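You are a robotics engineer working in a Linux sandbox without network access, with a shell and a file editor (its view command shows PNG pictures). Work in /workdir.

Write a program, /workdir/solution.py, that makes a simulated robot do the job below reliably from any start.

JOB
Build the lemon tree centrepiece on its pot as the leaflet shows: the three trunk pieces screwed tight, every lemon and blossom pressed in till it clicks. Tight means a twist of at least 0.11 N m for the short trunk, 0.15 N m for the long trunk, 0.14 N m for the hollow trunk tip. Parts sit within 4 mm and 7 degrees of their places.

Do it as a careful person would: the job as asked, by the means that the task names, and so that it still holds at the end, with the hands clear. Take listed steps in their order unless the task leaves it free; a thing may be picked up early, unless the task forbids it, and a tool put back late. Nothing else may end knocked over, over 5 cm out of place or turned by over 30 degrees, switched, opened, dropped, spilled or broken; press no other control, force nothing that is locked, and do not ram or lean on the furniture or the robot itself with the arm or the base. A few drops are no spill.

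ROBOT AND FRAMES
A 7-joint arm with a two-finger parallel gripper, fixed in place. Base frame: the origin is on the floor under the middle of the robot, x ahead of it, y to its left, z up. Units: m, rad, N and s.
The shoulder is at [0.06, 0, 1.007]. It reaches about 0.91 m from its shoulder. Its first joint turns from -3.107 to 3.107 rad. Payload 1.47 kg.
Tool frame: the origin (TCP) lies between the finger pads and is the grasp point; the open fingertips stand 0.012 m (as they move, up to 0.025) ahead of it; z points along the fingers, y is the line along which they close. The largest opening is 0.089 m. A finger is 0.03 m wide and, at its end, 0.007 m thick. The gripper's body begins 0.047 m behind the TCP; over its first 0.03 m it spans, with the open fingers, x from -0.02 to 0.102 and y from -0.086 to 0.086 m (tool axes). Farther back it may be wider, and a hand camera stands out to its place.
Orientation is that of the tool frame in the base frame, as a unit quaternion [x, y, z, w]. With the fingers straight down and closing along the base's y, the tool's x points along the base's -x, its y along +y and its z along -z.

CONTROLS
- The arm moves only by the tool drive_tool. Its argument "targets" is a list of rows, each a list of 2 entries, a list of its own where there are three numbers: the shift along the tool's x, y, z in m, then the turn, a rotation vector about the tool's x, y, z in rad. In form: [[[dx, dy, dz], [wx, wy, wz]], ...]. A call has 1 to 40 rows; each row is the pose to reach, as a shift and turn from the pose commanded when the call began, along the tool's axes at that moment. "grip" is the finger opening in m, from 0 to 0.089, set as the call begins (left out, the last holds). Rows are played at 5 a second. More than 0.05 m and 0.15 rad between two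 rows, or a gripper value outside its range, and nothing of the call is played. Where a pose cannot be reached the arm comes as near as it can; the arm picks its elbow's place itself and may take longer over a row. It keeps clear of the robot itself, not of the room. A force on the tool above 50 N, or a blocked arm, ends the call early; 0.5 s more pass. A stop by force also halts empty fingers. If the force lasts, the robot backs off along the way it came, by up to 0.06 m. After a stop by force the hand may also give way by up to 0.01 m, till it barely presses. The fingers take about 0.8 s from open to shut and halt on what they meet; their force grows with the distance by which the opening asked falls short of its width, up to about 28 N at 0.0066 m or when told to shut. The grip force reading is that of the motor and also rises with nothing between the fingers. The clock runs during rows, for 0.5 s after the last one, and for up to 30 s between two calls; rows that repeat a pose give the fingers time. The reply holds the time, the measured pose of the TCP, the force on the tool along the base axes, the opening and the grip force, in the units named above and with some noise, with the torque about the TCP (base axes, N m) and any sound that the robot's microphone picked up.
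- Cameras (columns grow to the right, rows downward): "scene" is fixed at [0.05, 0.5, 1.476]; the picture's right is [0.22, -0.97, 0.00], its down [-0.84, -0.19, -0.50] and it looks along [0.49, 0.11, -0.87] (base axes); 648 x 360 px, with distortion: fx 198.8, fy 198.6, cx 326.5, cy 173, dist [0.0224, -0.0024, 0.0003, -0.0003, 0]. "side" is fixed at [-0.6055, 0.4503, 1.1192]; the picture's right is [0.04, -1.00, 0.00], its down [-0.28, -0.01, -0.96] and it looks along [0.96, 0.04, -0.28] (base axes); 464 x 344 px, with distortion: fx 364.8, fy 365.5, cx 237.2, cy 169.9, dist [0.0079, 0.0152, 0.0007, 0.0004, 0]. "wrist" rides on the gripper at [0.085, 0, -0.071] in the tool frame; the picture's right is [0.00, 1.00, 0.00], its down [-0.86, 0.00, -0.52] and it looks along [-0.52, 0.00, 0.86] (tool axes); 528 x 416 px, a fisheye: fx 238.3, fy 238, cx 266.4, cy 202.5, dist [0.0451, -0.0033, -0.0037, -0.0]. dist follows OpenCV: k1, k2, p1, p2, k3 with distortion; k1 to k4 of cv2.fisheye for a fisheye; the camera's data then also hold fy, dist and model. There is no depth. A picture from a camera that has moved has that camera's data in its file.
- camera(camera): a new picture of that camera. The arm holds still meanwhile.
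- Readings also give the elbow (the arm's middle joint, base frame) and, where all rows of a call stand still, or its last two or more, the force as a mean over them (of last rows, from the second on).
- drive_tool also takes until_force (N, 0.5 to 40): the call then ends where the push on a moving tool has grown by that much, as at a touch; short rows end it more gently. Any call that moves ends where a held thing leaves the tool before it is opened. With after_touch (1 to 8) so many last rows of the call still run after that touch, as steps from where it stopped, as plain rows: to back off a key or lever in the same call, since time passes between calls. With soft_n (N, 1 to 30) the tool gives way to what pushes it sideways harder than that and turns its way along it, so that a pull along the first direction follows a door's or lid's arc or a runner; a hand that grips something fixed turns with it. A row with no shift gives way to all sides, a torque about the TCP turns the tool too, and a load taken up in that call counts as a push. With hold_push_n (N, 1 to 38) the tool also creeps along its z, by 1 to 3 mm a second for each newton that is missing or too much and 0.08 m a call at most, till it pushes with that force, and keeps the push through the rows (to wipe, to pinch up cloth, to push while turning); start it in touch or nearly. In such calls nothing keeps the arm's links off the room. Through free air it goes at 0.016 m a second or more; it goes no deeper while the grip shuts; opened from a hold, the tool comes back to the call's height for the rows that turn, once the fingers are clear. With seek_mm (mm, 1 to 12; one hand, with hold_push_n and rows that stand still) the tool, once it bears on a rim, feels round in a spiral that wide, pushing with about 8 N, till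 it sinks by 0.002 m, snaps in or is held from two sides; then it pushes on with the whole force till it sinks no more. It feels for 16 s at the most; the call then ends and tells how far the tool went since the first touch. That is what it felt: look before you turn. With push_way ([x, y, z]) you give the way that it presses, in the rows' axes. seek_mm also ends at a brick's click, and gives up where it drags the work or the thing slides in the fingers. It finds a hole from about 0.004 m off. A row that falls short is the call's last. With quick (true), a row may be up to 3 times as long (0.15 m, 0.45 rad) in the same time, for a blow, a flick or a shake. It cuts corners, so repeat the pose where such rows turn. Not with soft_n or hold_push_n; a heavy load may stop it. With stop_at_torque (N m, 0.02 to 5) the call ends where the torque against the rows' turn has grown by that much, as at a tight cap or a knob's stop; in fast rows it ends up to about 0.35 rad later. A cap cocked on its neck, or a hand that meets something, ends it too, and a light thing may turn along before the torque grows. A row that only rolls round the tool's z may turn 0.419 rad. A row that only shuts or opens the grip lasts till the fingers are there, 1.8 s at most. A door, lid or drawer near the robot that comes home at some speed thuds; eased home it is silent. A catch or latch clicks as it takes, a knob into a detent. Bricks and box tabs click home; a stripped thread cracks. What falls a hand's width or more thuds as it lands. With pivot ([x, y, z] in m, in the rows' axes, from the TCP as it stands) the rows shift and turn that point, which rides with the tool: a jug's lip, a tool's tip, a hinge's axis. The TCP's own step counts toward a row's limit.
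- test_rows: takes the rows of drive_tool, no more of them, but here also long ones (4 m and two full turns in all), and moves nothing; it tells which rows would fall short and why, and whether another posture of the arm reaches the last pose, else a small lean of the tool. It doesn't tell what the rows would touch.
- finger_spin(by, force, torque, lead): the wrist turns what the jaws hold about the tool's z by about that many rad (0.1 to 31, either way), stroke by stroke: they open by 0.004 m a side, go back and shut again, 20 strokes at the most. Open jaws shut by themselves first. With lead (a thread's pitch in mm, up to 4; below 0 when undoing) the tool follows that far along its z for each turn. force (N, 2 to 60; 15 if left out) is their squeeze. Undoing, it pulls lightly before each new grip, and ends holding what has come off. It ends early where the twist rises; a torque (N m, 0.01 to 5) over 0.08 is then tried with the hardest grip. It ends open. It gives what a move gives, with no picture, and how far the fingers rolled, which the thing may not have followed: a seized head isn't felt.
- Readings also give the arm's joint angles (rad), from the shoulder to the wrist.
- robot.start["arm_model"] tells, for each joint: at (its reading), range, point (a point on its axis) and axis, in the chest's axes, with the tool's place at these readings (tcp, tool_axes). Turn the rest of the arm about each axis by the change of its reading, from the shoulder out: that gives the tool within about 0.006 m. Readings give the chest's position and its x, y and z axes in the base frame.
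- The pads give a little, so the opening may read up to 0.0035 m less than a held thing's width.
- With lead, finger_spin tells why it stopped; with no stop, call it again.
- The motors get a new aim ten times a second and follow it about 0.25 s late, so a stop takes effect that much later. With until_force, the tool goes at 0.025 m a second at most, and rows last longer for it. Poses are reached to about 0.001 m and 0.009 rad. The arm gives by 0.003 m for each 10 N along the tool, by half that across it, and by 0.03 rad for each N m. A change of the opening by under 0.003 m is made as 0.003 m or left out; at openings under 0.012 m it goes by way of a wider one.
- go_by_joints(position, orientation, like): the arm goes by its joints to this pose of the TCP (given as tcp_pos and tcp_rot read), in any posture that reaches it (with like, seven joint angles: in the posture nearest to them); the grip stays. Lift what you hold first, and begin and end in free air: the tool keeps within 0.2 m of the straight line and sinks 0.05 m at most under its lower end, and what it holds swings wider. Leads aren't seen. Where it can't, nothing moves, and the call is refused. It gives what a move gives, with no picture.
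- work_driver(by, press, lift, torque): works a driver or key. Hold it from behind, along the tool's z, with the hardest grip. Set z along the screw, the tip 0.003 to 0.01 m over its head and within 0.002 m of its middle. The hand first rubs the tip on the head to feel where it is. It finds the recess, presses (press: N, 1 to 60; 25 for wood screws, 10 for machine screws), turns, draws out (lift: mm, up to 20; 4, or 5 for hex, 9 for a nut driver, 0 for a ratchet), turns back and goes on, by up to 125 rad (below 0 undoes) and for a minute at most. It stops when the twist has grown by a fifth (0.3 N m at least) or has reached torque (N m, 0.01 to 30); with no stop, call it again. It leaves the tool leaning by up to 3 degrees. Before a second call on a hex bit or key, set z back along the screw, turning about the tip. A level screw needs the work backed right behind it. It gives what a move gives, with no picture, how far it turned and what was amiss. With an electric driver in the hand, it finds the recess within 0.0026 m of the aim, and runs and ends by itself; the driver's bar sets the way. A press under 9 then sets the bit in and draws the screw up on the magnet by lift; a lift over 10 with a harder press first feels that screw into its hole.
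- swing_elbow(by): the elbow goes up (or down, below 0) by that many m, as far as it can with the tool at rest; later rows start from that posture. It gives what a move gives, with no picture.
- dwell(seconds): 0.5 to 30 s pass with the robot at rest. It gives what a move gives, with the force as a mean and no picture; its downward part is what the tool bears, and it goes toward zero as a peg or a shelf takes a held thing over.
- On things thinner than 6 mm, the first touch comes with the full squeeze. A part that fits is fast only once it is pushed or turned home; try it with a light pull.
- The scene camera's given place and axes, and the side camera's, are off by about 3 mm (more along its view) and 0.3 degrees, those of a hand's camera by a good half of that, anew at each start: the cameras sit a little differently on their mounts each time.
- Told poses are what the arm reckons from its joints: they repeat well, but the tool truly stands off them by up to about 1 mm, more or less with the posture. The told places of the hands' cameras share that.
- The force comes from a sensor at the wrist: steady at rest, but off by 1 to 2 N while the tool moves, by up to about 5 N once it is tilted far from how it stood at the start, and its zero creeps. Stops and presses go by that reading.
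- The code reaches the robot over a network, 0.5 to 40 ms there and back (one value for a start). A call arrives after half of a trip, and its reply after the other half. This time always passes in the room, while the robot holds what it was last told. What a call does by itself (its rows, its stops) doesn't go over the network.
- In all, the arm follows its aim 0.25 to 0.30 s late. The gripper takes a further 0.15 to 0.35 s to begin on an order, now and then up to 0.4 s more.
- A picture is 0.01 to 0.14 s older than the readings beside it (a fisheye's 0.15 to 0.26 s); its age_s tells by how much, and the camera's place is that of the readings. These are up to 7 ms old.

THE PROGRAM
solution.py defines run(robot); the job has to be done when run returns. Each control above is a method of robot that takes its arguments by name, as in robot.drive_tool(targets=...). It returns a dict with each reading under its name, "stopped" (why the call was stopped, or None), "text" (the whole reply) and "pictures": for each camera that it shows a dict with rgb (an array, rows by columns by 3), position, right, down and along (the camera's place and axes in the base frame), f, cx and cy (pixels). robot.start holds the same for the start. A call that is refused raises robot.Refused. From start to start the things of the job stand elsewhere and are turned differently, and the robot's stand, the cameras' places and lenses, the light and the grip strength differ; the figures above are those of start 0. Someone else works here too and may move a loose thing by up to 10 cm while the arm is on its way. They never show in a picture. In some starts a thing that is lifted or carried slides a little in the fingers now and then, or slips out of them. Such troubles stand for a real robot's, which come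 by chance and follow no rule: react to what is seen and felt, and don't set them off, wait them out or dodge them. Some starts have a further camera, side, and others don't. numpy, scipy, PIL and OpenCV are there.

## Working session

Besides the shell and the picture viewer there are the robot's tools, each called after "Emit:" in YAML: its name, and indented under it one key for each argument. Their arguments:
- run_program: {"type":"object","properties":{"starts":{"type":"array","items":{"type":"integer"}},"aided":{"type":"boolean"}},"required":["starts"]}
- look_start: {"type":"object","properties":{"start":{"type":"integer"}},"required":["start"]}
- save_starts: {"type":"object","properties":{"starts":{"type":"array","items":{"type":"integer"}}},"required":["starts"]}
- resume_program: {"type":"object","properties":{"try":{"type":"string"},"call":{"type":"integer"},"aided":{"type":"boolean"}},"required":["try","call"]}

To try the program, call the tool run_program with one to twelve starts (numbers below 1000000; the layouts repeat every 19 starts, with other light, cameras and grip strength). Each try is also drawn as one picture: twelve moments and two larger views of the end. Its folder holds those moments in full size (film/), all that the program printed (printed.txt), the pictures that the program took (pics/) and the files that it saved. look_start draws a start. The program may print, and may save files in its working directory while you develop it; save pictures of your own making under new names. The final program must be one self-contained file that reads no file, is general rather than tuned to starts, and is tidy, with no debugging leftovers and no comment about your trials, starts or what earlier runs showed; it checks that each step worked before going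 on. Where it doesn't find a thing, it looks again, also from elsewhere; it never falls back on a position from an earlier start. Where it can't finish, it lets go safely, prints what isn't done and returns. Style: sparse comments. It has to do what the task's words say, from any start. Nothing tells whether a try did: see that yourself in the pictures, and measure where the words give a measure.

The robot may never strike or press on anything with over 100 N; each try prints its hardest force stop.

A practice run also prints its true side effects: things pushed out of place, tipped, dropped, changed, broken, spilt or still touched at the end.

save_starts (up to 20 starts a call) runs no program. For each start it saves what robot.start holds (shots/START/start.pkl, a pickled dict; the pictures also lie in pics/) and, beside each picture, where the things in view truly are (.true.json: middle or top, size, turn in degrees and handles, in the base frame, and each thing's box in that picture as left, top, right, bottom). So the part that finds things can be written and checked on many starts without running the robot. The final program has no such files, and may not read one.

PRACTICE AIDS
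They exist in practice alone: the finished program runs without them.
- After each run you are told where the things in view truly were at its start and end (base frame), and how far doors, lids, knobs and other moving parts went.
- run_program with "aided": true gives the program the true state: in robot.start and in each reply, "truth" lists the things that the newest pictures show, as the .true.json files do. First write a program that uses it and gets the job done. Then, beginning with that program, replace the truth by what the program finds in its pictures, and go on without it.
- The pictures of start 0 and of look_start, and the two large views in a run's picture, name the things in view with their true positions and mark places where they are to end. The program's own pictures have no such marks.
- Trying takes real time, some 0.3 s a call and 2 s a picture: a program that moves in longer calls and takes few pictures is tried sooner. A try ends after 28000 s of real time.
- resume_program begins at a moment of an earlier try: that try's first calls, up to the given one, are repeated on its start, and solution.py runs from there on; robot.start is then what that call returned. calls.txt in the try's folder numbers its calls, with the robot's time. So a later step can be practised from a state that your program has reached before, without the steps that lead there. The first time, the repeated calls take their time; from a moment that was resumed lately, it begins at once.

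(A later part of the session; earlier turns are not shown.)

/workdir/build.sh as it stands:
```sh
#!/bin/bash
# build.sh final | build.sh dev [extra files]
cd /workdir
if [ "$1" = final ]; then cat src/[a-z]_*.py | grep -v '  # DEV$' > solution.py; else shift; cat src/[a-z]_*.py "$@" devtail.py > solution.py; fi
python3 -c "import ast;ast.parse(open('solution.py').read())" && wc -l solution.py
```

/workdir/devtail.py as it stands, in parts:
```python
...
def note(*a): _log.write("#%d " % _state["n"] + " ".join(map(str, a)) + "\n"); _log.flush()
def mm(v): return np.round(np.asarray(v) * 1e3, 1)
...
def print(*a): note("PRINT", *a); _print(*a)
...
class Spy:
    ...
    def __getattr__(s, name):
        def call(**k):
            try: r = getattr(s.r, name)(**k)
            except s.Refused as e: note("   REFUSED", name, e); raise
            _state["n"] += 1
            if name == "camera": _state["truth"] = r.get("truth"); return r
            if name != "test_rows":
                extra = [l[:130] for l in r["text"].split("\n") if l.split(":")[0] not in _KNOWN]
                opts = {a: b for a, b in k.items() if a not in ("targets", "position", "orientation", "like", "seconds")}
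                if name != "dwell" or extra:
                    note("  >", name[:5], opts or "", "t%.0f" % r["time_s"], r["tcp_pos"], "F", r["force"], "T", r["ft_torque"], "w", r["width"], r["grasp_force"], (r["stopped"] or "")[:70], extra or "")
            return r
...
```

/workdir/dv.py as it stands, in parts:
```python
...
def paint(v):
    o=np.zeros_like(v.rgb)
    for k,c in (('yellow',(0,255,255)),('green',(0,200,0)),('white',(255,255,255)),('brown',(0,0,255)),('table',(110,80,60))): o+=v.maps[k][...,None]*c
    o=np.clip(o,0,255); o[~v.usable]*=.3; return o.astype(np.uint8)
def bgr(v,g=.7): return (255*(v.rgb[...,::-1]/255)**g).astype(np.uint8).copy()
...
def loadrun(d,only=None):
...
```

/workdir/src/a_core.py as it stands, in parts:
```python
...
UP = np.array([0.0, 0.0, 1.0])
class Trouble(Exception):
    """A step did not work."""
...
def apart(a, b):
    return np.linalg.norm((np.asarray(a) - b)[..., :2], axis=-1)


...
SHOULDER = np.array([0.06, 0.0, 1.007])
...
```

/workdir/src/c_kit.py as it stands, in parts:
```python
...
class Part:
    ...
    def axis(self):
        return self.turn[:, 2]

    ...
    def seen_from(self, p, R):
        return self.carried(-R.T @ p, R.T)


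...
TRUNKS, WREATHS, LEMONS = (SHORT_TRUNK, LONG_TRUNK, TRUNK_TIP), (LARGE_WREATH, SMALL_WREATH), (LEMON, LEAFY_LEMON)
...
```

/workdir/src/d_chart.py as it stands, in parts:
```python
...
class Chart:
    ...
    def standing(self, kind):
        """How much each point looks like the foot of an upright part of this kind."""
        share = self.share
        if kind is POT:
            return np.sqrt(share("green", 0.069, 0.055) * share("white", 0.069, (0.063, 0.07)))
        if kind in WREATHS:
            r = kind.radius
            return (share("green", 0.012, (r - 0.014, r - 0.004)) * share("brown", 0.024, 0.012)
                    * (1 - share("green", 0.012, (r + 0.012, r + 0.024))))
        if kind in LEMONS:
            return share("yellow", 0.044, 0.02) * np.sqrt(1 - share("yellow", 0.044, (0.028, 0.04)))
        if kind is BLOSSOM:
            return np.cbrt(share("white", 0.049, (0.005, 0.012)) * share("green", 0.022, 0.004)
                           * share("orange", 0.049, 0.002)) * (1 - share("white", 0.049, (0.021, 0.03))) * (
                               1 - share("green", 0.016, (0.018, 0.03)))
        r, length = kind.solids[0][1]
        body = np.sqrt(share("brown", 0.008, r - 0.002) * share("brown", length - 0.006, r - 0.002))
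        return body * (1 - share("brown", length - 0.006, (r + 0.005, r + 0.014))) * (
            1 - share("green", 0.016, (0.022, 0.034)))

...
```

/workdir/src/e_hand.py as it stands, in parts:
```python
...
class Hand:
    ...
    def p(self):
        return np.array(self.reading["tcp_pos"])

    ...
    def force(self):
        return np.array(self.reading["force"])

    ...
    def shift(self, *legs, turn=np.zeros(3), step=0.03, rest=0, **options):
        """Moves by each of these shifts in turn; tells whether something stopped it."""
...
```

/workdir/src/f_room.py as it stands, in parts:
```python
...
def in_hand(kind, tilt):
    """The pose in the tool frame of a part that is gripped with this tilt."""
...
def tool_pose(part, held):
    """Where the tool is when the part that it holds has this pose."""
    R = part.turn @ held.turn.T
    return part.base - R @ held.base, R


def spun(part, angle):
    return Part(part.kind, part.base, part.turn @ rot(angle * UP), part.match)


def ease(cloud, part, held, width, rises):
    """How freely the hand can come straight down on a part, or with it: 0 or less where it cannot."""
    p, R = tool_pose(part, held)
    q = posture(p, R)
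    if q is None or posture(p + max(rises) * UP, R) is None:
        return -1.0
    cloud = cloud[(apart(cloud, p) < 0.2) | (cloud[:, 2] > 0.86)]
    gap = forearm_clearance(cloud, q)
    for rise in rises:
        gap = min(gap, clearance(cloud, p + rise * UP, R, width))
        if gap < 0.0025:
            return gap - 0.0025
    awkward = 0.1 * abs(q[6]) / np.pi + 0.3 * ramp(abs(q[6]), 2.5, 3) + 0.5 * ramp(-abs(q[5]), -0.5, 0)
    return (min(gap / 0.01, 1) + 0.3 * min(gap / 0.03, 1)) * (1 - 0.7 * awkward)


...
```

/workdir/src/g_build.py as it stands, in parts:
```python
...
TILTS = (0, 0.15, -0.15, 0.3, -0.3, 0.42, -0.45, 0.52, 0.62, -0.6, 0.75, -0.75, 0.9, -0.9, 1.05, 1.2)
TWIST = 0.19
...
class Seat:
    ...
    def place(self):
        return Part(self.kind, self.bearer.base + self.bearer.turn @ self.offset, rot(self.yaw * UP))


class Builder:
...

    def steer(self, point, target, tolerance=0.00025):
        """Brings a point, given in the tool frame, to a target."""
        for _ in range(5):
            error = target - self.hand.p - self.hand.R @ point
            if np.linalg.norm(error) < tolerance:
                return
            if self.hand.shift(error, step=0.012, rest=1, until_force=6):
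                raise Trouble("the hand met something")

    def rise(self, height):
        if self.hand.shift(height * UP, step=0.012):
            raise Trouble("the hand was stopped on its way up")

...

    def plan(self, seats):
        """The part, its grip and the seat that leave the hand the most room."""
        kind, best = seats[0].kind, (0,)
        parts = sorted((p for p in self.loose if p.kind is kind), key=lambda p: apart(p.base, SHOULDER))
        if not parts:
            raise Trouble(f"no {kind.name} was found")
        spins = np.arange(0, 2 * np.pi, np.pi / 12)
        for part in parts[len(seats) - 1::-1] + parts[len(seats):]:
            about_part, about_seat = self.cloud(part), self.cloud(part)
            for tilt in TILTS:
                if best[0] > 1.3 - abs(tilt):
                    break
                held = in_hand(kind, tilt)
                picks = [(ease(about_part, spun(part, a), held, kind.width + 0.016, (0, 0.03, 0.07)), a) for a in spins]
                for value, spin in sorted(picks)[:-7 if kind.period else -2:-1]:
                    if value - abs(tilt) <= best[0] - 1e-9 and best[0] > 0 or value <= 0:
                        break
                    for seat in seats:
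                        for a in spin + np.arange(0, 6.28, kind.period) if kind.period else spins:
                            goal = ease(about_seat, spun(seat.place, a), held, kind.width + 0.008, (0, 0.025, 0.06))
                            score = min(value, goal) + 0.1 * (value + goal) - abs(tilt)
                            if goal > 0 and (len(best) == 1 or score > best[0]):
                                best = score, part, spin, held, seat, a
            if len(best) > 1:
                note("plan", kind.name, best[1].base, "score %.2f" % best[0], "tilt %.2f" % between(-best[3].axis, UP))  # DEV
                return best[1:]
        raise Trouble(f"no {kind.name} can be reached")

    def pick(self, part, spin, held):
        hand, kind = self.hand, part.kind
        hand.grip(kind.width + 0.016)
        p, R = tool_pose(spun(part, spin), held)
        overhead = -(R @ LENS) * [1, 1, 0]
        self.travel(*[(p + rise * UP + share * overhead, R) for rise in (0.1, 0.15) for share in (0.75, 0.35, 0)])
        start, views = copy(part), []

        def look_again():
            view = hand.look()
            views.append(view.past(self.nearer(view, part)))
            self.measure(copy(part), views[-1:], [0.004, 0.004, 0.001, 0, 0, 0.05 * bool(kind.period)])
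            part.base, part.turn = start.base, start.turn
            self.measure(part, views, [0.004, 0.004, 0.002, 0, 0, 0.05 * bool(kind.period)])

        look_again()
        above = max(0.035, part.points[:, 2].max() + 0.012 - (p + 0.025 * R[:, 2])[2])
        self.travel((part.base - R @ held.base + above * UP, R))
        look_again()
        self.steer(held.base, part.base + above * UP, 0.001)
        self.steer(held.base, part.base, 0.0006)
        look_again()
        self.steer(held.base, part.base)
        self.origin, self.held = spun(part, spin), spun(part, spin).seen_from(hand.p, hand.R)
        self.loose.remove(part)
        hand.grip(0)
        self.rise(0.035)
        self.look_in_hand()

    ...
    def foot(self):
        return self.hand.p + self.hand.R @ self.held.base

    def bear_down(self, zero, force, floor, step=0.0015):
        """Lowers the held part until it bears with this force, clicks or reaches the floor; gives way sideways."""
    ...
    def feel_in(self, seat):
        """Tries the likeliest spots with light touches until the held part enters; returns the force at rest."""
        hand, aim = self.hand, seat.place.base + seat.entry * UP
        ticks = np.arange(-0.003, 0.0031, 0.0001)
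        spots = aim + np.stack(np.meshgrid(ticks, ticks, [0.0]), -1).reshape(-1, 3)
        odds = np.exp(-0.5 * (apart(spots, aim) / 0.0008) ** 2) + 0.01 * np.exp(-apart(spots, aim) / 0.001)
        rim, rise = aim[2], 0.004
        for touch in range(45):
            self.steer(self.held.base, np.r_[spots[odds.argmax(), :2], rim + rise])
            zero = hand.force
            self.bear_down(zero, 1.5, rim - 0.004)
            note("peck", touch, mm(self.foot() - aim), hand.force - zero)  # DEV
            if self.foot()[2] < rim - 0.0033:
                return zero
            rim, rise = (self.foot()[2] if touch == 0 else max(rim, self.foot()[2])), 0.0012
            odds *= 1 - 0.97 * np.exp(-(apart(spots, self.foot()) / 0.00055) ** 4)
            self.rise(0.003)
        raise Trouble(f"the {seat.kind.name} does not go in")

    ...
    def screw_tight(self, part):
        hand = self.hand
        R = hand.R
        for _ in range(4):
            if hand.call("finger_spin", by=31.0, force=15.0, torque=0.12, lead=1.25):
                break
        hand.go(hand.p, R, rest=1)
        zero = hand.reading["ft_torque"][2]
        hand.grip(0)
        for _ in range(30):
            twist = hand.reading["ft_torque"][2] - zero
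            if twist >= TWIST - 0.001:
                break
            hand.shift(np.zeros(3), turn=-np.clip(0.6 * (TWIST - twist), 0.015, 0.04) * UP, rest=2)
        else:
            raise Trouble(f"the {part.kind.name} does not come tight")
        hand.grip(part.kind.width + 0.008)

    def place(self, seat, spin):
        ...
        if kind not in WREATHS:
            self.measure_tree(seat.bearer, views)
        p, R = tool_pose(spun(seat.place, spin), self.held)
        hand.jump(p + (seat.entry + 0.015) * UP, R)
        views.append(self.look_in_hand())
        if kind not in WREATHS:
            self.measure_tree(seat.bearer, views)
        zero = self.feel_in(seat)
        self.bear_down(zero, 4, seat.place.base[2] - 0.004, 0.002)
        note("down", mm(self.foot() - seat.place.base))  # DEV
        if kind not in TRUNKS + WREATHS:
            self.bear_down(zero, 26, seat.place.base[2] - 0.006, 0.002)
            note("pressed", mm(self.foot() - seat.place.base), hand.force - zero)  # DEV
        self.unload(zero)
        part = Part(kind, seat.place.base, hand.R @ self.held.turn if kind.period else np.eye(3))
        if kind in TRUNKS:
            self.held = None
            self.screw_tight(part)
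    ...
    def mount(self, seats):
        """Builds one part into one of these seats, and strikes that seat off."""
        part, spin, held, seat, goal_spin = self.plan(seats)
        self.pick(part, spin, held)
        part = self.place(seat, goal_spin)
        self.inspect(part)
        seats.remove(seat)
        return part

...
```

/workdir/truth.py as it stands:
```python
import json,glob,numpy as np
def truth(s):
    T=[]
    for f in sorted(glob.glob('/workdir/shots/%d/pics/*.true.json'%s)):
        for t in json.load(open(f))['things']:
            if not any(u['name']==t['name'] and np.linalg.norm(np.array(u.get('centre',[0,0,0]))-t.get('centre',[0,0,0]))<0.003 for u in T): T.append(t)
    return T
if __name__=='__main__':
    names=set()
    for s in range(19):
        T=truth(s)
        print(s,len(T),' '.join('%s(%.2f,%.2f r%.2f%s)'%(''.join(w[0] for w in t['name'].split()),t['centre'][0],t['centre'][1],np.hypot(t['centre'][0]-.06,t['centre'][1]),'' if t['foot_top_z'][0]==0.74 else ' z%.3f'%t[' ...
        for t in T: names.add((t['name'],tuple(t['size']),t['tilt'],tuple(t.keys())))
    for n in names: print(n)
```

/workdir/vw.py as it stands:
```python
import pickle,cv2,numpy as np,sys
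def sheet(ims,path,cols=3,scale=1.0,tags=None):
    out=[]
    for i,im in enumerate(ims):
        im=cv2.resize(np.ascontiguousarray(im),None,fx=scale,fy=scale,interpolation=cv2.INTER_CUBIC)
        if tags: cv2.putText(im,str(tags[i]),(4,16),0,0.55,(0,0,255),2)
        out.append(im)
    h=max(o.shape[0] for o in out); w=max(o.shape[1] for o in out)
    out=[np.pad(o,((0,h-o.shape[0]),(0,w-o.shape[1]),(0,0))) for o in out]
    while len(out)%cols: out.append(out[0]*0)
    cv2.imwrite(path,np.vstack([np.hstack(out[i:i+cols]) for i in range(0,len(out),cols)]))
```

```bash
cd /workdir && grep -n '' runs/011_start32/log.txt | sed -n '/plan short/,$p' | cut -d: -f2- | sed 's/, /,/g' | cut -c1-215
```

```text
#66 plan short trunk [ 0.368  -0.2456  0.7393] score 1.33 tilt 0.00
#67   > drive {'grip': 0.044} t94 [0.2504,0.5479,1.0697] F [-0.2,-1.0,0.2] T [0.13,-0.02,0.01] w 0.044 0.0  
#68   > go_by  t97 [0.3224,-0.2009,0.876] F [0.1,-0.3,-0.6] T [0.04,0.0,0.01] w 0.044 0.0  
#70 measure short trunk [-0.6 -0.1 -0. ] [0. 0. 0.] 0.71 [ 0.3674 -0.2458  0.7393] | true-me [-0.4 -0.2  0.7] tilt 0/0.0
#70 measure short trunk [-0.6 -0.1 -0.1] [0. 0. 0.] 0.71 [ 0.3674 -0.2458  0.7392] | true-me [-0.4 -0.2  0.8] tilt 0/0.0
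#71   > go_by  t99 [0.3674,-0.2457,0.8538] F [-0.5,-0.2,0.0] T [0.01,-0.08,0.0] w 0.044 0.1  
#73 measure short trunk [ 0.3  0.2 -0.1] [0. 0. 0.] 0.65 [ 0.3676 -0.2456  0.7392] | true-me [-0.6 -0.4  0.8] tilt 0/0.0
#73 measure short trunk [-0.5  0.  -0.3] [0. 0. 0.] 0.68 [ 0.3675 -0.2456  0.739 ] | true-me [-0.5 -0.4  1. ] tilt 0/0.0
#74   > drive {'until_force': 6} t104 [0.3675,-0.2459,0.7755] F [-0.1,0.1,0.4] T [-0.03,-0.02,0.0] w 0.044 0.0  
#76 measure short trunk [ 0.1 -0.4 -0.3] [0. 0. 0.] 0.53 [ 0.3676 -0.246   0.7387] | true-me [-0.6  0.   1.3] tilt 0/0.0
#76 measure short trunk [-0.6 -0.  -1. ] [0. 0. 0.] 0.63 [ 0.3673 -0.2456  0.7383] | true-me [-0.3 -0.4  1.7] tilt 0/0.0
#77   > drive {'until_force': 6} t107 [0.3676,-0.246,0.7757] F [0.3,0.0,0.4] T [-0.01,0.04,0.0] w 0.044 0.1  
#78   > drive {'until_force': 6} t108 [0.3666,-0.2456,0.7747] F [0.2,0.2,0.3] T [-0.05,0.02,0.0] w 0.044 0.1  
#79   > drive {'until_force': 6} t109 [0.3679,-0.2461,0.7748] F [0.0,0.2,0.0] T [-0.04,0.0,0.0] w 0.044 0.0  
#80   > drive {'until_force': 6} t110 [0.3668,-0.2454,0.7755] F [0.1,0.3,0.0] T [-0.06,0.0,0.01] w 0.044 0.1  
#81   > drive {'until_force': 6} t111 [0.368,-0.2461,0.7746] F [-0.2,0.4,0.1] T [-0.06,-0.03,0.0] w 0.044 0.0  
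#82   > drive {'grip': 0.0} t112 [0.3679,-0.246,0.7745] F [-0.3,0.1,0.0] T [-0.03,-0.06,0.0] w 0.028 28.0  
#83   > drive  t113 [0.367,-0.2459,0.8101] F [-0.2,-0.5,0.4] T [0.08,-0.03,0.0] w 0.028 28.1  
#85 held True [ 0.1 -0.2  0.1] [-0.3 -0.2  0.1] 0.35 | true-me [-0.7 -0.6  1.4] tilt 0/0.1
#85 held False [ 0.  -0.2  0.3] [-0.4  4.7  0. ] 0.36 | true-me [-0.6 -0.8  1.5] tilt 0/0.2
#86   > go_by  t116 [0.3671,-0.2459,0.8392] F [0.0,0.1,-0.2] T [-0.02,0.0,0.0] w 0.028 27.7  
#87   > go_by  t118 [0.4928,0.1977,0.9008] F [-0.1,-0.1,-0.4] T [-0.01,-0.02,0.0] w 0.028 27.8  
#89 held True [ 0. -0.  0.] [-2.1 -0.1 -0.2] 0.50 | true-me [ 0.9 -0.6  1.6] tilt 0/0.4
#89 held False [-0.1 -0.   0.2] [-2.7  1.5 -0.2] 0.50 | true-me [ 1.1 -0.5  1.7] tilt 0/0.5
#89 measure pot [ 0.2 -0.4 -0. ] [ 0.1 -0.1  0. ] 0.84 [0.514  0.2108 0.7386] 
#90   > go_by  t121 [0.5144,0.2117,0.8761] F [-0.3,-0.3,-0.3] T [0.04,-0.05,0.0] w 0.028 27.7  
#92 held True [0. 0. 0.] [-0.3  0.2 -0.1] 0.43 | true-me [ 1.3 -1.3  1.3] tilt 0/0.1
#92 held False [0.  0.  0.1] [-0.7  5.5 -0. ] 0.44 | true-me [ 1.4 -1.2  1.3] tilt 0/0.4
#92 measure pot [-0.1  0.1 -0. ] [-0.1 -0.2  0. ] 0.84 [0.514  0.211  0.7386] 
#93   > drive {'until_force': 6} t124 [0.5148,0.2107,0.8647] F [-0.2,0.2,-0.1] T [-0.03,-0.03,0.01] w 0.028 28.3  
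#94   > drive {'until_force': 6} t125 [0.5149,0.2107,0.8649] F [-0.1,0.0,-0.3] T [0.0,-0.03,0.0] w 0.028 28.0  
#95   > drive {'until_force': 6} t126 [0.5147,0.2122,0.8648] F [-0.3,-0.3,-0.5] T [0.04,-0.05,0.01] w 0.028 27.5  
#96   > drive {'until_force': 6} t127 [0.5149,0.2107,0.8646] F [-0.5,-0.1,0.0] T [0.0,-0.08,0.0] w 0.028 28.1  
#97   > drive {'until_force': 6} t128 [0.5139,0.2112,0.8655] F [-0.3,0.0,-0.5] T [-0.02,-0.05,0.0] w 0.028 27.5  
#98   > drive  t129 [0.5138,0.2111,0.8643] F [-0.2,0.1,-0.3] T [-0.03,-0.04,0.01] w 0.028 27.7  
#99   > drive  t130 [0.514,0.2113,0.8621] F [-0.3,-0.1,-0.1] T [0.0,-0.06,0.0] w 0.028 28.2  
#100   > drive  t131 [0.5143,0.2114,0.8611] F [-0.2,0.1,-0.3] T [-0.02,-0.04,0.0] w 0.028 27.1  
#101   > drive  t132 [0.5142,0.2114,0.86] F [0.1,0.0,-0.1] T [-0.01,0.01,0.01] w 0.028 27.9  
#102   > drive  t134 [0.5143,0.2114,0.8576] F [-0.2,0.2,-0.8] T [-0.04,-0.04,0.0] w 0.028 27.6  
#103   > drive  t135 [0.5141,0.2115,0.8566] F [-0.2,0.0,-0.2] T [-0.02,-0.04,0.0] w 0.028 27.7  
#103 peck 0 [-0.5  0.4 -4.3] [0.1 0.  0.3]
#104   > drive  t136 [0.5144,0.2113,0.8545] F [0.3,0.1,0.2] T [-0.03,0.04,0.01] w 0.028 28.0  
#105   > drive  t137 [0.5142,0.2115,0.8524] F [0.0,0.0,-0.3] T [-0.02,-0.01,0.02] w 0.028 27.9  
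#106   > drive  t138 [0.514,0.211,0.8497] F [-0.3,-0.7,-1.0] T [-0.09,0.02,0.01] w 0.028 27.6  
#107   > drive  t140 [0.514,0.211,0.8497] F [-0.7,-0.5,2.5] T [-0.09,0.05,0.03] w 0.028 27.8  
#108   > drive  t141 [0.514,0.211,0.8497] F [-1.6,-0.7,4.7] T [-0.1,0.05,0.03] w 0.0276 27.2  
#108 down [-0.6 -0.1  4.8]
#109   > drive  t142 [0.514,0.211,0.8497] F [0.4,0.4,0.6] T [-0.09,0.02,0.03] w 0.0276 28.0  
#110   > finge {'by': 31.0,'force': 15.0,'torque': 0.12,'lead': 1.25} t207 [0.5139,0.2112,0.8469] F [0.0,-0.2,0.6] T [0.02,-0.01,0.0] w 0.0416 0.0  ['fingers rolled: 18.675','strokes: 7']
#111   > finge {'by': 31.0,'force': 15.0,'torque': 0.12,'lead': 1.25} t243 [0.5137,0.2105,0.8464] F [-0.1,-0.4,0.6] T [0.06,-0.03,0.0] w 0.0416 0.1 the twist at the wrist rose to the torque asked for ['fingers rolle
#112   > drive  t247 [0.5142,0.2109,0.846] F [-0.4,0.1,0.2] T [-0.01,-0.06,0.0] w 0.0416 0.1  
#113   > drive {'grip': 0.0} t249 [0.5142,0.2112,0.8461] F [-0.6,0.7,0.8] T [0.0,-0.01,0.0] w 0.028 28.9  
#114   > drive  t250 [0.5141,0.2111,0.8462] F [0.3,0.5,0.6] T [0.02,-0.02,0.2] w 0.028 28.2  
#115   > drive {'grip': 0.036000000000000004} t251 [0.514,0.2111,0.8461] F [0.0,0.0,0.4] T [0.0,-0.01,0.01] w 0.036 0.2  
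#116   > drive  t253 [0.5136,0.2107,0.9066] F [0.0,-0.2,0.2] T [0.02,0.0,0.0] w 0.036 0.1  
#119   > go_by  t258 [0.5138,0.2113,0.9566] F [0.4,-0.4,0.4] T [0.07,0.06,0.0] w 0.036 0.0  
#122   > go_by  t262 [0.514,0.2109,0.9563] F [-0.1,0.0,0.5] T [0.0,-0.01,0.0] w 0.036 0.0  
#125   > go_by  t267 [0.5139,0.2113,0.9564] F [-0.1,0.0,0.1] T [0.0,-0.02,0.0] w 0.036 0.0  
#127 measure short trunk [-0.2  0.7  0.1] [-0.6  0.  -0. ] 0.56 [0.5138 0.2117 0.8086] | true-me [ 0.2 -1.7  1.4] tilt 0/0.0
#127 plan large wreath [ 0.6993 -0.1982  0.7391] score 1.37 tilt 0.00
#128   > drive {'grip': 0.047} t270 [0.5139,0.2112,0.9564] F [0.0,-0.1,0.2] T [0.01,-0.01,0.0] w 0.0468 0.1  
#129   > go_by  t273 [0.6383,-0.1791,0.8822] F [0.2,-0.3,0.1] T [0.05,0.04,0.01] w 0.0468 0.1  
#131 measure large wreath [-0.6 -0.1 -0.3] [-0.  -0.  -0.9] 0.82 [ 0.6988 -0.1983  0.7387] | true-me [ 0.2 -0.7  1.3] tilt 0/0.0
#131 measure large wreath [-0.6 -0.1 -0.4] [-0.  -0.  -0.9] 0.80 [ 0.6988 -0.1983  0.7387] | true-me [ 0.2 -0.7  1.3] tilt 0/0.0
#132   > go_by  t275 [0.6989,-0.1986,0.8172] F [-0.2,-0.5,0.6] T [0.07,-0.05,0.0] w 0.0468 0.0  
#134 measure large wreath [0.1 0.1 0.1] [ 0.  -0.   1.3] 0.48 [ 0.6989 -0.1982  0.7387] | true-me [ 0.1 -0.8  1.3] tilt 0/0.0
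#134 measure large wreath [-0.5  0.  -0.4] [ 0.  -0.   0.5] 0.64 [ 0.6989 -0.1982  0.7387] | true-me [ 0.1 -0.8  1.3] tilt 0/0.0
#135   > drive {'until_force': 6} t279 [0.6989,-0.1981,0.7824] F [-0.1,-0.6,0.6] T [0.09,-0.02,0.0] w 0.0468 0.0  
#137 measure large wreath [0.1 0.3 0.4] [ 0.  -0.  -0.2] 0.36 [ 0.6989 -0.198   0.7391] | true-me [ 0.1 -1.   0.9] tilt 0/0.0
#137 measure large wreath [-0.5  0.2 -0.2] [ 0.  -0.   0.5] 0.55 [ 0.6989 -0.1981  0.7389] | true-me [ 0.1 -0.9  1.1] tilt 0/0.0
#138   > drive {'grip': 0.0} t282 [0.6989,-0.1981,0.7826] F [-0.5,-0.3,1.5] T [0.15,-0.08,0.04] w 0.0308 27.5  
#139   > drive  t283 [0.6984,-0.198,0.8168] F [0.0,-0.2,-0.2] T [0.02,0.0,0.0] w 0.0308 28.2  
#141 held True [0.1 0.  0.1] [-0.1 -1.   0.7] 0.04 | true-me [-0.6 -0.9  1.1] tilt 0/0.1
#141 held False [0.5 0.  0.2] [ 0.2 -3.3 -0.2] 0.04 | true-me [-1.  -0.7  1.2] tilt 0/0.2
#142   > go_by  t285 [0.6978,-0.1986,0.8759] F [-0.3,-0.2,0.1] T [0.04,-0.05,0.0] w 0.0308 27.4  
#143   > go_by  t287 [0.4884,0.2197,0.9703] F [-0.3,-0.2,-0.3] T [0.04,-0.05,0.0] w 0.0308 28.1  
#145 held True [0.1 0.  0.1] [ 0.1 -1.   1. ] 0.03 | true-me [ 0.6 -1.   2. ] tilt 0/0.1
#145 held False [ 0.3 -0.   0.1] [ 0.  -7.1 -0.5] 0.04 | true-me [ 0.2 -0.9  2. ] tilt 0/0.4
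#146   > go_by  t289 [0.5136,0.2116,0.9456] F [-0.2,-0.1,-0.3] T [0.01,-0.04,0.0] w 0.0308 27.5  
#148 held True [0.1 0.1 0.1] [ 0.2 -0.8  0.5] 0.04 | true-me [ 0.6 -0.6  1.4] tilt 0/0.2
#148 held False [ 0.3  0.1 -0.2] [ 0.2 -5.1 -0.1] 0.04 | true-me [ 0.3 -0.5  1.2] tilt 0/0.3
#149   > drive {'until_force': 6} t292 [0.5142,0.2119,0.9345] F [-0.1,-0.4,-0.4] T [0.06,-0.01,0.01] w 0.0308 27.3  
#150   > drive {'until_force': 6} t293 [0.5128,0.2116,0.9343] F [-0.2,0.0,-0.3] T [-0.01,-0.03,0.0] w 0.0308 27.6  
#151   > drive {'until_force': 6} t294 [0.5143,0.2118,0.935] F [0.0,-0.3,-0.2] T [0.04,0.0,0.01] w 0.0308 28.0  
#152   > drive {'until_force': 6} t295 [0.513,0.2115,0.9336] F [0.2,0.1,-0.2] T [-0.01,0.03,0.01] w 0.0308 27.5  
#153   > drive {'until_force': 6} t296 [0.5133,0.2123,0.9348] F [-0.2,-0.2,-0.3] T [0.03,-0.03,0.0] w 0.0308 28.0  
#154   > drive  t297 [0.5134,0.2121,0.9331] F [-0.2,-0.2,-0.1] T [0.02,-0.03,0.0] w 0.0308 28.0  
#155   > drive  t298 [0.5133,0.2124,0.9319] F [-0.4,0.0,-0.1] T [0.0,-0.06,0.01] w 0.0308 28.6  
#156   > drive  t299 [0.5134,0.2123,0.9305] F [0.0,-0.3,-0.5] T [0.03,-0.01,0.01] w 0.0308 28.2  
#157   > drive  t300 [0.5135,0.2122,0.9295] F [0.1,-0.2,0.0] T [-0.03,0.01,0.01] w 0.0308 27.6  
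#158   > drive  t301 [0.5133,0.2119,0.9274] F [0.0,0.1,-0.6] T [-0.02,0.0,0.01] w 0.0308 28.2  
#159   > drive  t303 [0.5135,0.2121,0.9259] F [0.0,-0.1,-0.4] T [0.01,0.0,0.01] w 0.0308 27.6  
#159 peck 0 [ 0.1  0.3 -4.6] [ 0.2  0.1 -0.1]
#160   > drive  t304 [0.5136,0.212,0.9236] F [0.3,-0.2,-0.4] T [0.03,0.04,0.01] w 0.0308 27.6  
#161   > drive  t305 [0.5134,0.212,0.9222] F [0.6,-0.2,-0.2] T [0.02,0.09,0.01] w 0.0308 27.9  
#162   > drive  t306 [0.5134,0.212,0.9198] F [0.1,-0.2,0.0] T [0.03,0.01,0.01] w 0.0308 28.0  
#163   > drive  t307 [0.5131,0.2117,0.9181] F [0.2,-0.2,-0.2] T [0.04,0.02,0.0] w 0.0308 27.5  
#164   > drive  t308 [0.5134,0.2116,0.916] F [0.2,0.1,-0.4] T [-0.01,0.02,0.0] w 0.0308 27.5  
#165   > drive  t310 [0.5135,0.2119,0.9135] F [0.0,-0.4,-0.2] T [0.06,0.0,0.0] w 0.0308 27.7  
#166   > drive  t311 [0.5136,0.2119,0.9119] F [0.2,-0.2,-0.2] T [0.04,0.02,0.0] w 0.0308 28.2  
#167   > drive  t312 [0.5136,0.2118,0.9096] F [-0.1,-0.3,-0.2] T [0.05,-0.01,0.0] w 0.0308 28.2  
#168   > drive  t313 [0.5138,0.2118,0.9082] F [0.0,-0.5,-0.2] T [0.08,0.0,0.0] w 0.0308 27.9  
#169   > drive  t314 [0.5137,0.2118,0.9058] F [0.3,0.0,-0.4] T [0.0,0.04,0.0] w 0.0308 27.4  
#170   > drive  t315 [0.5136,0.2117,0.9041] F [0.0,-0.3,-0.1] T [0.04,0.0,0.0] w 0.0308 28.3  
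#171   > drive  t317 [0.5137,0.2117,0.9018] F [0.0,-0.3,-0.2] T [0.05,0.0,0.0] w 0.0308 28.1  
#172   > drive  t318 [0.5138,0.2118,0.8997] F [0.2,-0.2,-0.2] T [0.03,0.03,0.0] w 0.0308 27.4  
#173   > drive  t319 [0.514,0.2115,0.8982] F [0.3,-0.2,-0.1] T [0.04,0.04,0.0] w 0.0308 28.0  
#174   > drive  t320 [0.5136,0.2114,0.8958] F [0.1,-0.1,-0.2] T [0.02,0.0,0.0] w 0.0308 28.3  
#175   > drive  t321 [0.5139,0.2117,0.8935] F [0.2,-0.1,-0.2] T [0.01,0.02,0.0] w 0.0308 27.6  
#176   > drive  t322 [0.5139,0.2117,0.8925] F [-0.4,-0.2,0.0] T [0.04,-0.07,0.0] w 0.0308 28.3  
#177   > drive  t324 [0.514,0.2116,0.8899] F [0.3,-0.6,-0.1] T [0.09,0.04,0.0] w 0.0308 27.8  
#178   > drive  t325 [0.5138,0.2116,0.8877] F [-0.2,-0.4,-0.4] T [0.06,-0.03,0.0] w 0.0308 27.9  
#179   > drive  t326 [0.5139,0.2114,0.8854] F [0.1,-0.4,-0.3] T [0.06,0.01,0.0] w 0.0308 27.5  
#180   > drive  t327 [0.5137,0.2116,0.8843] F [0.0,-0.1,0.0] T [0.02,-0.01,0.0] w 0.0308 27.6  
#181   > drive  t328 [0.5139,0.2118,0.8842] F [0.2,-1.2,3.8] T [-0.01,0.04,0.0] w 0.0308 28.0  
#181 down [ 0.5  0.  -0.3]
#182   > drive  t329 [0.5139,0.2118,0.8843] F [0.3,-0.3,0.9] T [0.04,0.0,-0.01] w 0.0308 27.8  
#183   > drive {'grip': 0.039} t331 [0.5139,0.2116,0.8836] F [-0.1,-0.5,0.6] T [0.08,-0.01,0.0] w 0.0392 0.0  
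#184   > drive  t332 [0.5134,0.2117,0.9436] F [0.0,-0.5,0.3] T [0.09,0.0,0.0] w 0.0392 0.2  
#187   > go_by  t338 [0.5138,0.2118,0.9407] F [-0.4,-0.3,0.4] T [0.06,-0.06,0.01] w 0.0392 0.0  
#190   > go_by  t342 [0.5139,0.2115,0.9405] F [0.0,-0.2,0.5] T [0.03,0.01,0.01] w 0.0392 0.1  
#193   > go_by  t347 [0.5141,0.2113,0.9406] F [-0.5,-0.4,0.4] T [0.07,-0.07,0.0] w 0.0392 0.2  
#195 measure large wreath [0.8 0.  0.8] [-0.1  0.  39.4] 0.20 [0.5145 0.2117 0.8415] | true-me [ 0.4 -0.7  0.5] tilt 0/0.1
#195 PRINT Not done: the large wreath is not where it was
#195 END real 417 s
```

```bash
cd /workdir && python3 - <<'E'
from dv import *
V=loadrun('011_start32',(134,200)); ims=[]
for n in (134,141,189,195):
    v=V[n]; print(n,v.light); ims+=[bgr(v,1)]
for n in (134,141,189,195): ims+=[paint(V[n])]
sheet(ims,'v/a.png',4,.75)
E
```

```text
134 134.0
141 154.0
189 136.0
195 129.0
```

View /workdir/v/a.png

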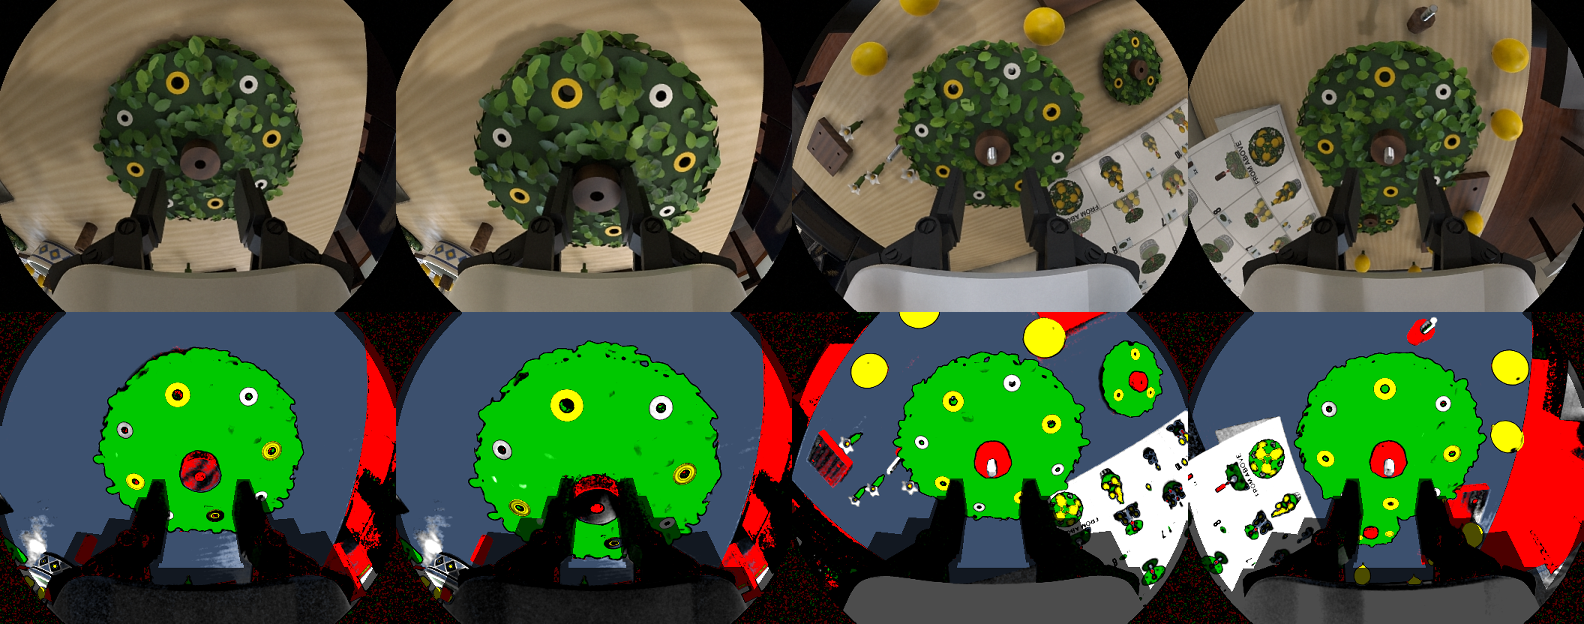

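```bash
cd /workdir && python3 - <<'E'
s=open('src/g_build.py').read()
a=s.index('    def plan(self, seats):'); b=s.index('    def pick(')
s=s[:a]+'''    def options(self, part, seats, tilt):
        """Grips with this tilt that suit both the part and a seat: (score, grip, seat, spin at the seat)."""
        kind, cloud = part.kind, self.cloud(part)
        spins = np.arange(0, 2 * np.pi, np.pi / 12)
        grips = [spun(in_hand(kind, tilt), spin) for spin in spins]
        picks = [(ease(cloud, part, held, kind.width + 0.016, (0, 0.03, 0.07)), held) for held in grips]
        picks = sorted((p for p in picks if p[0] > 0), key=lambda p: -p[0])[:6 if kind.period else 1]
        turns = np.arange(0, 6.28, kind.period) if kind.period else spins
        for (first, held), seat, spin in product(picks, seats, turns):
            second = ease(cloud, spun(seat.place, spin), held, kind.width + 0.008, (0, 0.025, 0.06))
            if second > 0:
                yield min(first, second) + 0.1 * (first + second) - abs(tilt), held, seat, spin

    def plan(self, seats):
        """A part for one of these seats, with the grip that leaves the hand the most room."""
        kind = seats[0].kind
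        parts = sorted((p for p in self.loose if p.kind is kind), key=lambda p: apart(p.base, SHOULDER))
        for part in parts[len(seats) - 1::-1] + parts[len(seats):]:
            found = []
            for tilt in TILTS:
                if not any(option[0] > 1.3 - abs(tilt) for option in found):
                    found += self.options(part, seats, tilt)
            if found:
                best = max(found, key=lambda option: option[0])
                note("plan", kind.name, part.base, "score %.2f" % best[0], "tilt %.2f" % np.arcsin(-best[1].axis[0]))  # DEV
                return part, *best[1:]
        raise Trouble(f"no {kind.name} can be reached" if parts else f"no {kind.name} was found")

'''+s[b:]
s=s.replace("def pick(self, part, spin, held):","def pick(self, part, held):").replace("p, R = tool_pose(spun(part, spin), held)","p, R = tool_pose(part, held)")
s=s.replace("self.origin, self.held = spun(part, spin), spun(part, spin).seen_from(hand.p, hand.R)","self.origin, self.held = part, part.seen_from(hand.p, hand.R)")
s=s.replace('''        part, spin, held, seat, goal_spin = self.plan(seats)
        self.pick(part, spin, held)
        part = self.place(seat, goal_spin)''','''        part, held, seat, spin = self.plan(seats)
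        self.pick(part, held)
        part = self.place(seat, spin)''')
a=s.index('    def steer('); b=s.index('    def rise(')
s=s[:a]+'''    def steer(self, point, target, tolerance=0.00035):
        """Brings a point, given in the tool frame, to a target. Small steps overshoot, so they are cut short."""
        for _ in range(4):
            error = target - self.hand.p - self.hand.R @ point
            size = np.linalg.norm(error)
            if size < tolerance:
                return
            if self.hand.shift(error * (1 if size > 0.002 else 0.55), step=0.012, rest=2, until_force=6):
                raise Trouble("the hand met something")

'''+s[b:]
s=s.replace('''        self.bear_down(zero, 4, seat.place.base[2] - 0.004, 0.002)
''','''        if kind in WREATHS:
            hand.shift((seat.place.base[2] + 0.004 - self.foot()[2]) * UP, step=0.0015, rest=2, until_force=3)
        self.bear_down(zero, 4, seat.place.base[2] - 0.004, 0.002)
''')
s=s.replace("np.clip(0.6 * (TWIST - twist), 0.015, 0.04)","np.clip(0.17 * (TWIST - twist), 0.01, 0.03)").replace("for _ in range(30):\n            twist","for _ in range(45):\n            twist")
s=s.replace("rim, rise = aim[2], 0.004","rim, rise = aim[2], 0.003")
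open('src/g_build.py','w').write(s)
s=open('src/e_hand.py').read()
s=s.replace('np.array(self.reading["force"])','np.array(self.reading.get("mean force", self.reading["force"]))')
open('src/e_hand.py','w').write(s)
s=open('devtail.py').read()
s=s.replace('''note("  >", name[:5], opts or "", "t%.0f" % r["time_s"], r["tcp_pos"], "F", r["force"], "T", r["ft_torque"], "w", r["width"], r["grasp_force"],''','''note("  >", name[:5], *opts.values(), "t%.0f" % r["time_s"], mm(r["tcp_pos"]), "M" if "mean force" in r else "F", np.round(r.get("mean force", r["force"]), 1), "Tz", r["ft_torque"][2], "w", r["width"],''')
open('devtail.py','w').write(s)
E
./build.sh dev
```

```text
1184 solution.py
```

Emit:
run_program:
  starts: [32,21,27,36]
  aided: true

```text
start 32: the program ran to its end; ended at 363 s after 193 calls; force stops 0; side effects: tree trunk high is still touched; picture: runs/012_start32/film.png
truly, at the start (base frame, m): large leaf wreath middle [0.699, -0.199, 0.755], turned 178.0 degrees; small leaf wreath middle [0.576, 0.452, 0.755], turned 8.0 degrees; short trunk middle [0.367, -0.246, 0.779], turned -80.0 degrees; long trunk middle [0.466, 0.09, 0.793], turned -54.0 degrees; hollow trunk tip middle [0.609, 0.011, 0.763], turned 118.0 degrees; lemon pick middle [0.452, 0.327, 0.777], turned -16.0 degrees; lemon pick middle [0.351, 0.532, 0.783], turned -90.0 degrees; lemon pick middle [0.351, 0.458, 0.783], turned -90.0 degrees; lemon pick middle [0.345, 0.129, 0.777], turned 100.0 degrees; lemon pick middle [0.427, 0.532, 0.783], turned -90.0 degrees; lemon pick middle [0.335, 0.231, 0.777], turned 31.0 degrees; lemon pick middle [0.63, 0.641, 0.777], turned 109.0 degrees; blossom pick middle [0.466, -0.105, 0.765], turned -162.0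 degrees; blossom pick middle [0.387, 0.004, 0.765], turned 160.0 degrees; blossom pick middle [0.476, -0.033, 0.765], turned 156.0 degrees; blossom pick middle [0.514, 0.041, 0.765], turned 178.0 degrees
truly, at the end (base frame, m): large leaf wreath middle [0.514, 0.211, 0.857], turned -93.0 degrees; small leaf wreath middle [0.576, 0.452, 0.755], turned 8.0 degrees; short trunk middle [0.514, 0.21, 0.849], turned 2.0 degrees; long trunk middle [0.466, 0.09, 0.793], turned -54.0 degrees; hollow trunk tip middle [0.609, 0.011, 0.763], turned 118.0 degrees; lemon pick middle [0.452, 0.327, 0.777], turned -16.0 degrees; lemon pick middle [0.351, 0.532, 0.783], turned -90.0 degrees; lemon pick middle [0.351, 0.458, 0.783], turned -90.0 degrees; lemon pick middle [0.345, 0.129, 0.777], turned 100.0 degrees; lemon pick middle [0.427, 0.532, 0.783], turned -90.0 degrees; lemon pick middle [0.335, 0.231, 0.777], turned 31.0 degrees; lemon pick middle [0.63, 0.641, 0.777], turned 109.0 degrees; blossom pick middle [0.466, -0.105, 0.765], turned -162.0 degrees; blossom pick middle [0.387, 0.004, 0.765], turned 160.0 degrees; blossom pick middle [0.476, -0.033, 0.765], turned 156.0 degrees; blossom pick middle [0.514, 0.041, 0.765], turned 178.0 degrees
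Not done: the hand met something

start 21: the program ran to its end; ended at 340 s after 174 calls; force stops 0; side effects: tree trunk high is still touched; picture: runs/012_start21/film.png
truly, at the start (base frame, m): large leaf wreath middle [0.646, -0.343, 0.755], turned 114.0 degrees; small leaf wreath middle [0.57, 0.226, 0.755], turned 80.0 degrees; short trunk middle [0.425, -0.102, 0.779], turned -2.0 degrees; long trunk middle [0.372, -0.214, 0.793], turned -76.0 degrees; hollow trunk tip middle [0.675, -0.181, 0.763], turned 100.0 degrees; lemon pick middle [0.299, 0.284, 0.777], turned 143.0 degrees; lemon pick middle [0.313, 0.1, 0.777], turned 161.0 degrees; lemon pick middle [0.394, 0.087, 0.777], turned 68.0 degrees; lemon pick middle [0.295, -0.12, 0.777], turned -56.0 degrees; lemon pick middle [0.453, 0.51, 0.777], turned 35.0 degrees; lemon pick middle [0.639, 0.063, 0.777], turned -55.0 degrees; lemon pick middle [0.37, -0.003, 0.777], turned 38.0 degrees; blossom pick middle [0.605, -0.137, 0.765], turned -2.0 degrees; blossom pick middle [0.321, -0.372, 0.765], turned -23.0 degrees; blossom pick middle [0.538, -0.18, 0.765], turned -52.0 degrees; blossom pick middle [0.487, -0.346, 0.765], turned -75.0 degrees
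truly, at the end (base frame, m): large leaf wreath middle [0.514, 0.01, 0.857], turned 178.0 degrees; small leaf wreath middle [0.57, 0.226, 0.755], turned 80.0 degrees; short trunk middle [0.514, 0.01, 0.849], turned 19.0 degrees; long trunk middle [0.374, -0.215, 0.793], turned -74.0 degrees; hollow trunk tip middle [0.675, -0.181, 0.763], turned 100.0 degrees; lemon pick middle [0.299, 0.284, 0.777], turned 143.0 degrees; lemon pick middle [0.313, 0.1, 0.777], turned 161.0 degrees; lemon pick middle [0.394, 0.087, 0.777], turned 68.0 degrees; lemon pick middle [0.299, -0.233, 0.763], turned -113.0 degrees; lemon pick middle [0.453, 0.51, 0.777], turned 35.0 degrees; lemon pick middle [0.639, 0.063, 0.777], turned -55.0 degrees; lemon pick middle [0.37, -0.003, 0.777], turned 38.0 degrees; blossom pick middle [0.605, -0.137, 0.765], turned -2.0 degrees; blossom pick middle [0.321, -0.372, 0.765], turned -23.0 degrees; blossom pick middle [0.538, -0.18, 0.765], turned -52.0 degrees; blossom pick middle [0.487, -0.346, 0.765], turned -75.0 degrees
Not done: the hand met something

start 27: the program ran to its end; ended at 349 s after 192 calls; force stops 0; side effects: tree trunk high is still touched; picture: runs/012_start27/film.png
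truly, at the start (base frame, m): large leaf wreath middle [0.746, 0.46, 0.755], turned -110.0 degrees; small leaf wreath middle [0.36, 0.622, 0.755], turned 142.0 degrees; short trunk middle [0.503, 0.351, 0.779], turned 166.0 degrees; long trunk middle [0.47, 0.312, 0.793], turned -16.0 degrees; hollow trunk tip middle [0.35, 0.185, 0.763], turned 76.0 degrees; lemon pick middle [0.134, 0.763, 0.777], turned -17.0 degrees; lemon pick middle [0.04, 0.526, 0.777], turned 56.0 degrees; lemon pick middle [0.209, 0.641, 0.777], turned -175.0 degrees; lemon pick middle [0.296, 0.473, 0.777], turned -44.0 degrees; lemon pick middle [0.141, 0.382, 0.777], turned -101.0 degrees; lemon pick middle [0.303, 0.738, 0.777], turned 1.0 degrees; lemon pick middle [0.343, 0.324, 0.777], turned 18.0 degrees; blossom pick middle [0.687, 0.002, 0.765], turned -83.0 degrees; blossom pick middle [0.431, 0.208, 0.765], turned 25.0 degrees; blossom pick middle [0.593, -0.009, 0.765], turned 67.0 degrees; blossom pick middle [0.423, 0.132, 0.765], turned 54.0 degrees
truly, at the end (base frame, m): large leaf wreath middle [0.426, 0.441, 0.857], turned -140.0 degrees; small leaf wreath middle [0.36, 0.622, 0.755], turned 142.0 degrees; short trunk middle [0.427, 0.441, 0.849], turned 126.0 degrees; long trunk middle [0.471, 0.312, 0.793], turned -16.0 degrees; hollow trunk tip middle [0.35, 0.185, 0.763], turned 76.0 degrees; lemon pick middle [0.134, 0.763, 0.777], turned -17.0 degrees; lemon pick middle [0.04, 0.526, 0.777], turned 56.0 degrees; lemon pick middle [0.209, 0.641, 0.777], turned -175.0 degrees; lemon pick middle [0.296, 0.473, 0.777], turned -44.0 degrees; lemon pick middle [0.141, 0.382, 0.777], turned -101.0 degrees; lemon pick middle [0.303, 0.738, 0.777], turned 1.0 degrees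; lemon pick middle [0.343, 0.324, 0.777], turned 18.0 degrees; blossom pick middle [0.687, 0.002, 0.765], turned -83.0 degrees; blossom pick middle [0.431, 0.208, 0.765], turned 25.0 degrees; blossom pick middle [0.593, -0.009, 0.765], turned 67.0 degrees; blossom pick middle [0.423, 0.132, 0.765], turned 54.0 degrees
Not done: the hand met something

start 36: the program ran to its end; ended at 338 s after 182 calls; force stops 0; side effects: none; picture: runs/012_start36/film.png
truly, at the start (base frame, m): large leaf wreath middle [0.406, -0.63, 0.755], turned 115.0 degrees; small leaf wreath middle [0.587, -0.233, 0.755], turned -149.0 degrees; short trunk middle [0.512, -0.36, 0.779], turned -125.0 degrees; long trunk middle [0.146, -0.314, 0.793], turned -113.0 degrees; hollow trunk tip middle [0.177, -0.408, 0.763], turned 153.0 degrees; lemon pick middle [0.57, 0.159, 0.777], turned 79.0 degrees; lemon pick middle [0.483, -0.014, 0.783], turned -135.0 degrees; lemon pick middle [0.43, -0.066, 0.783], turned -135.0 degrees; lemon pick middle [0.294, -0.146, 0.777], turned 28.0 degrees; lemon pick middle [0.713, 0.064, 0.777], turned -68.0 degrees; lemon pick middle [0.277, -0.252, 0.777], turned 90.0 degrees; lemon pick middle [0.728, -0.044, 0.777], turned 171.0 degrees; blossom pick middle [0.099, -0.559, 0.765], turned -149.0 degrees; blossom pick middle [-0.046, -0.609, 0.765], turned 78.0 degrees; blossom pick middle [0.239, -0.439, 0.765], turned -148.0 degrees; blossom pick middle [0.203, -0.755, 0.765], turned 127.0 degrees
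truly, at the end (base frame, m): large leaf wreath middle [0.371, -0.356, 0.857], turned 129.0 degrees; small leaf wreath middle [0.587, -0.233, 0.755], turned -149.0 degrees; short trunk middle [0.371, -0.356, 0.849], turned -117.0 degrees; long trunk middle [0.146, -0.314, 0.793], turned -113.0 degrees; hollow trunk tip middle [0.177, -0.408, 0.763], turned 153.0 degrees; lemon pick middle [0.57, 0.159, 0.777], turned 79.0 degrees; lemon pick middle [0.483, -0.014, 0.783], turned -135.0 degrees; lemon pick middle [0.43, -0.066, 0.783], turned -135.0 degrees; lemon pick middle [0.294, -0.146, 0.777], turned 28.0 degrees; lemon pick middle [0.713, 0.064, 0.777], turned -68.0 degrees; lemon pick middle [0.277, -0.252, 0.777], turned 90.0 degrees; lemon pick middle [0.728, -0.044, 0.777], turned 171.0 degrees; blossom pick middle [0.099, -0.559, 0.765], turned -149.0 degrees; blossom pick middle [-0.046, -0.609, 0.765], turned 78.0 degrees; blossom pick middle [0.239, -0.439, 0.765], turned -148.0 degrees; blossom pick middle [0.203, -0.755, 0.765], turned 127.0 degrees
Not done: go_by_joints was refused: it found no way there; nothing moved
```

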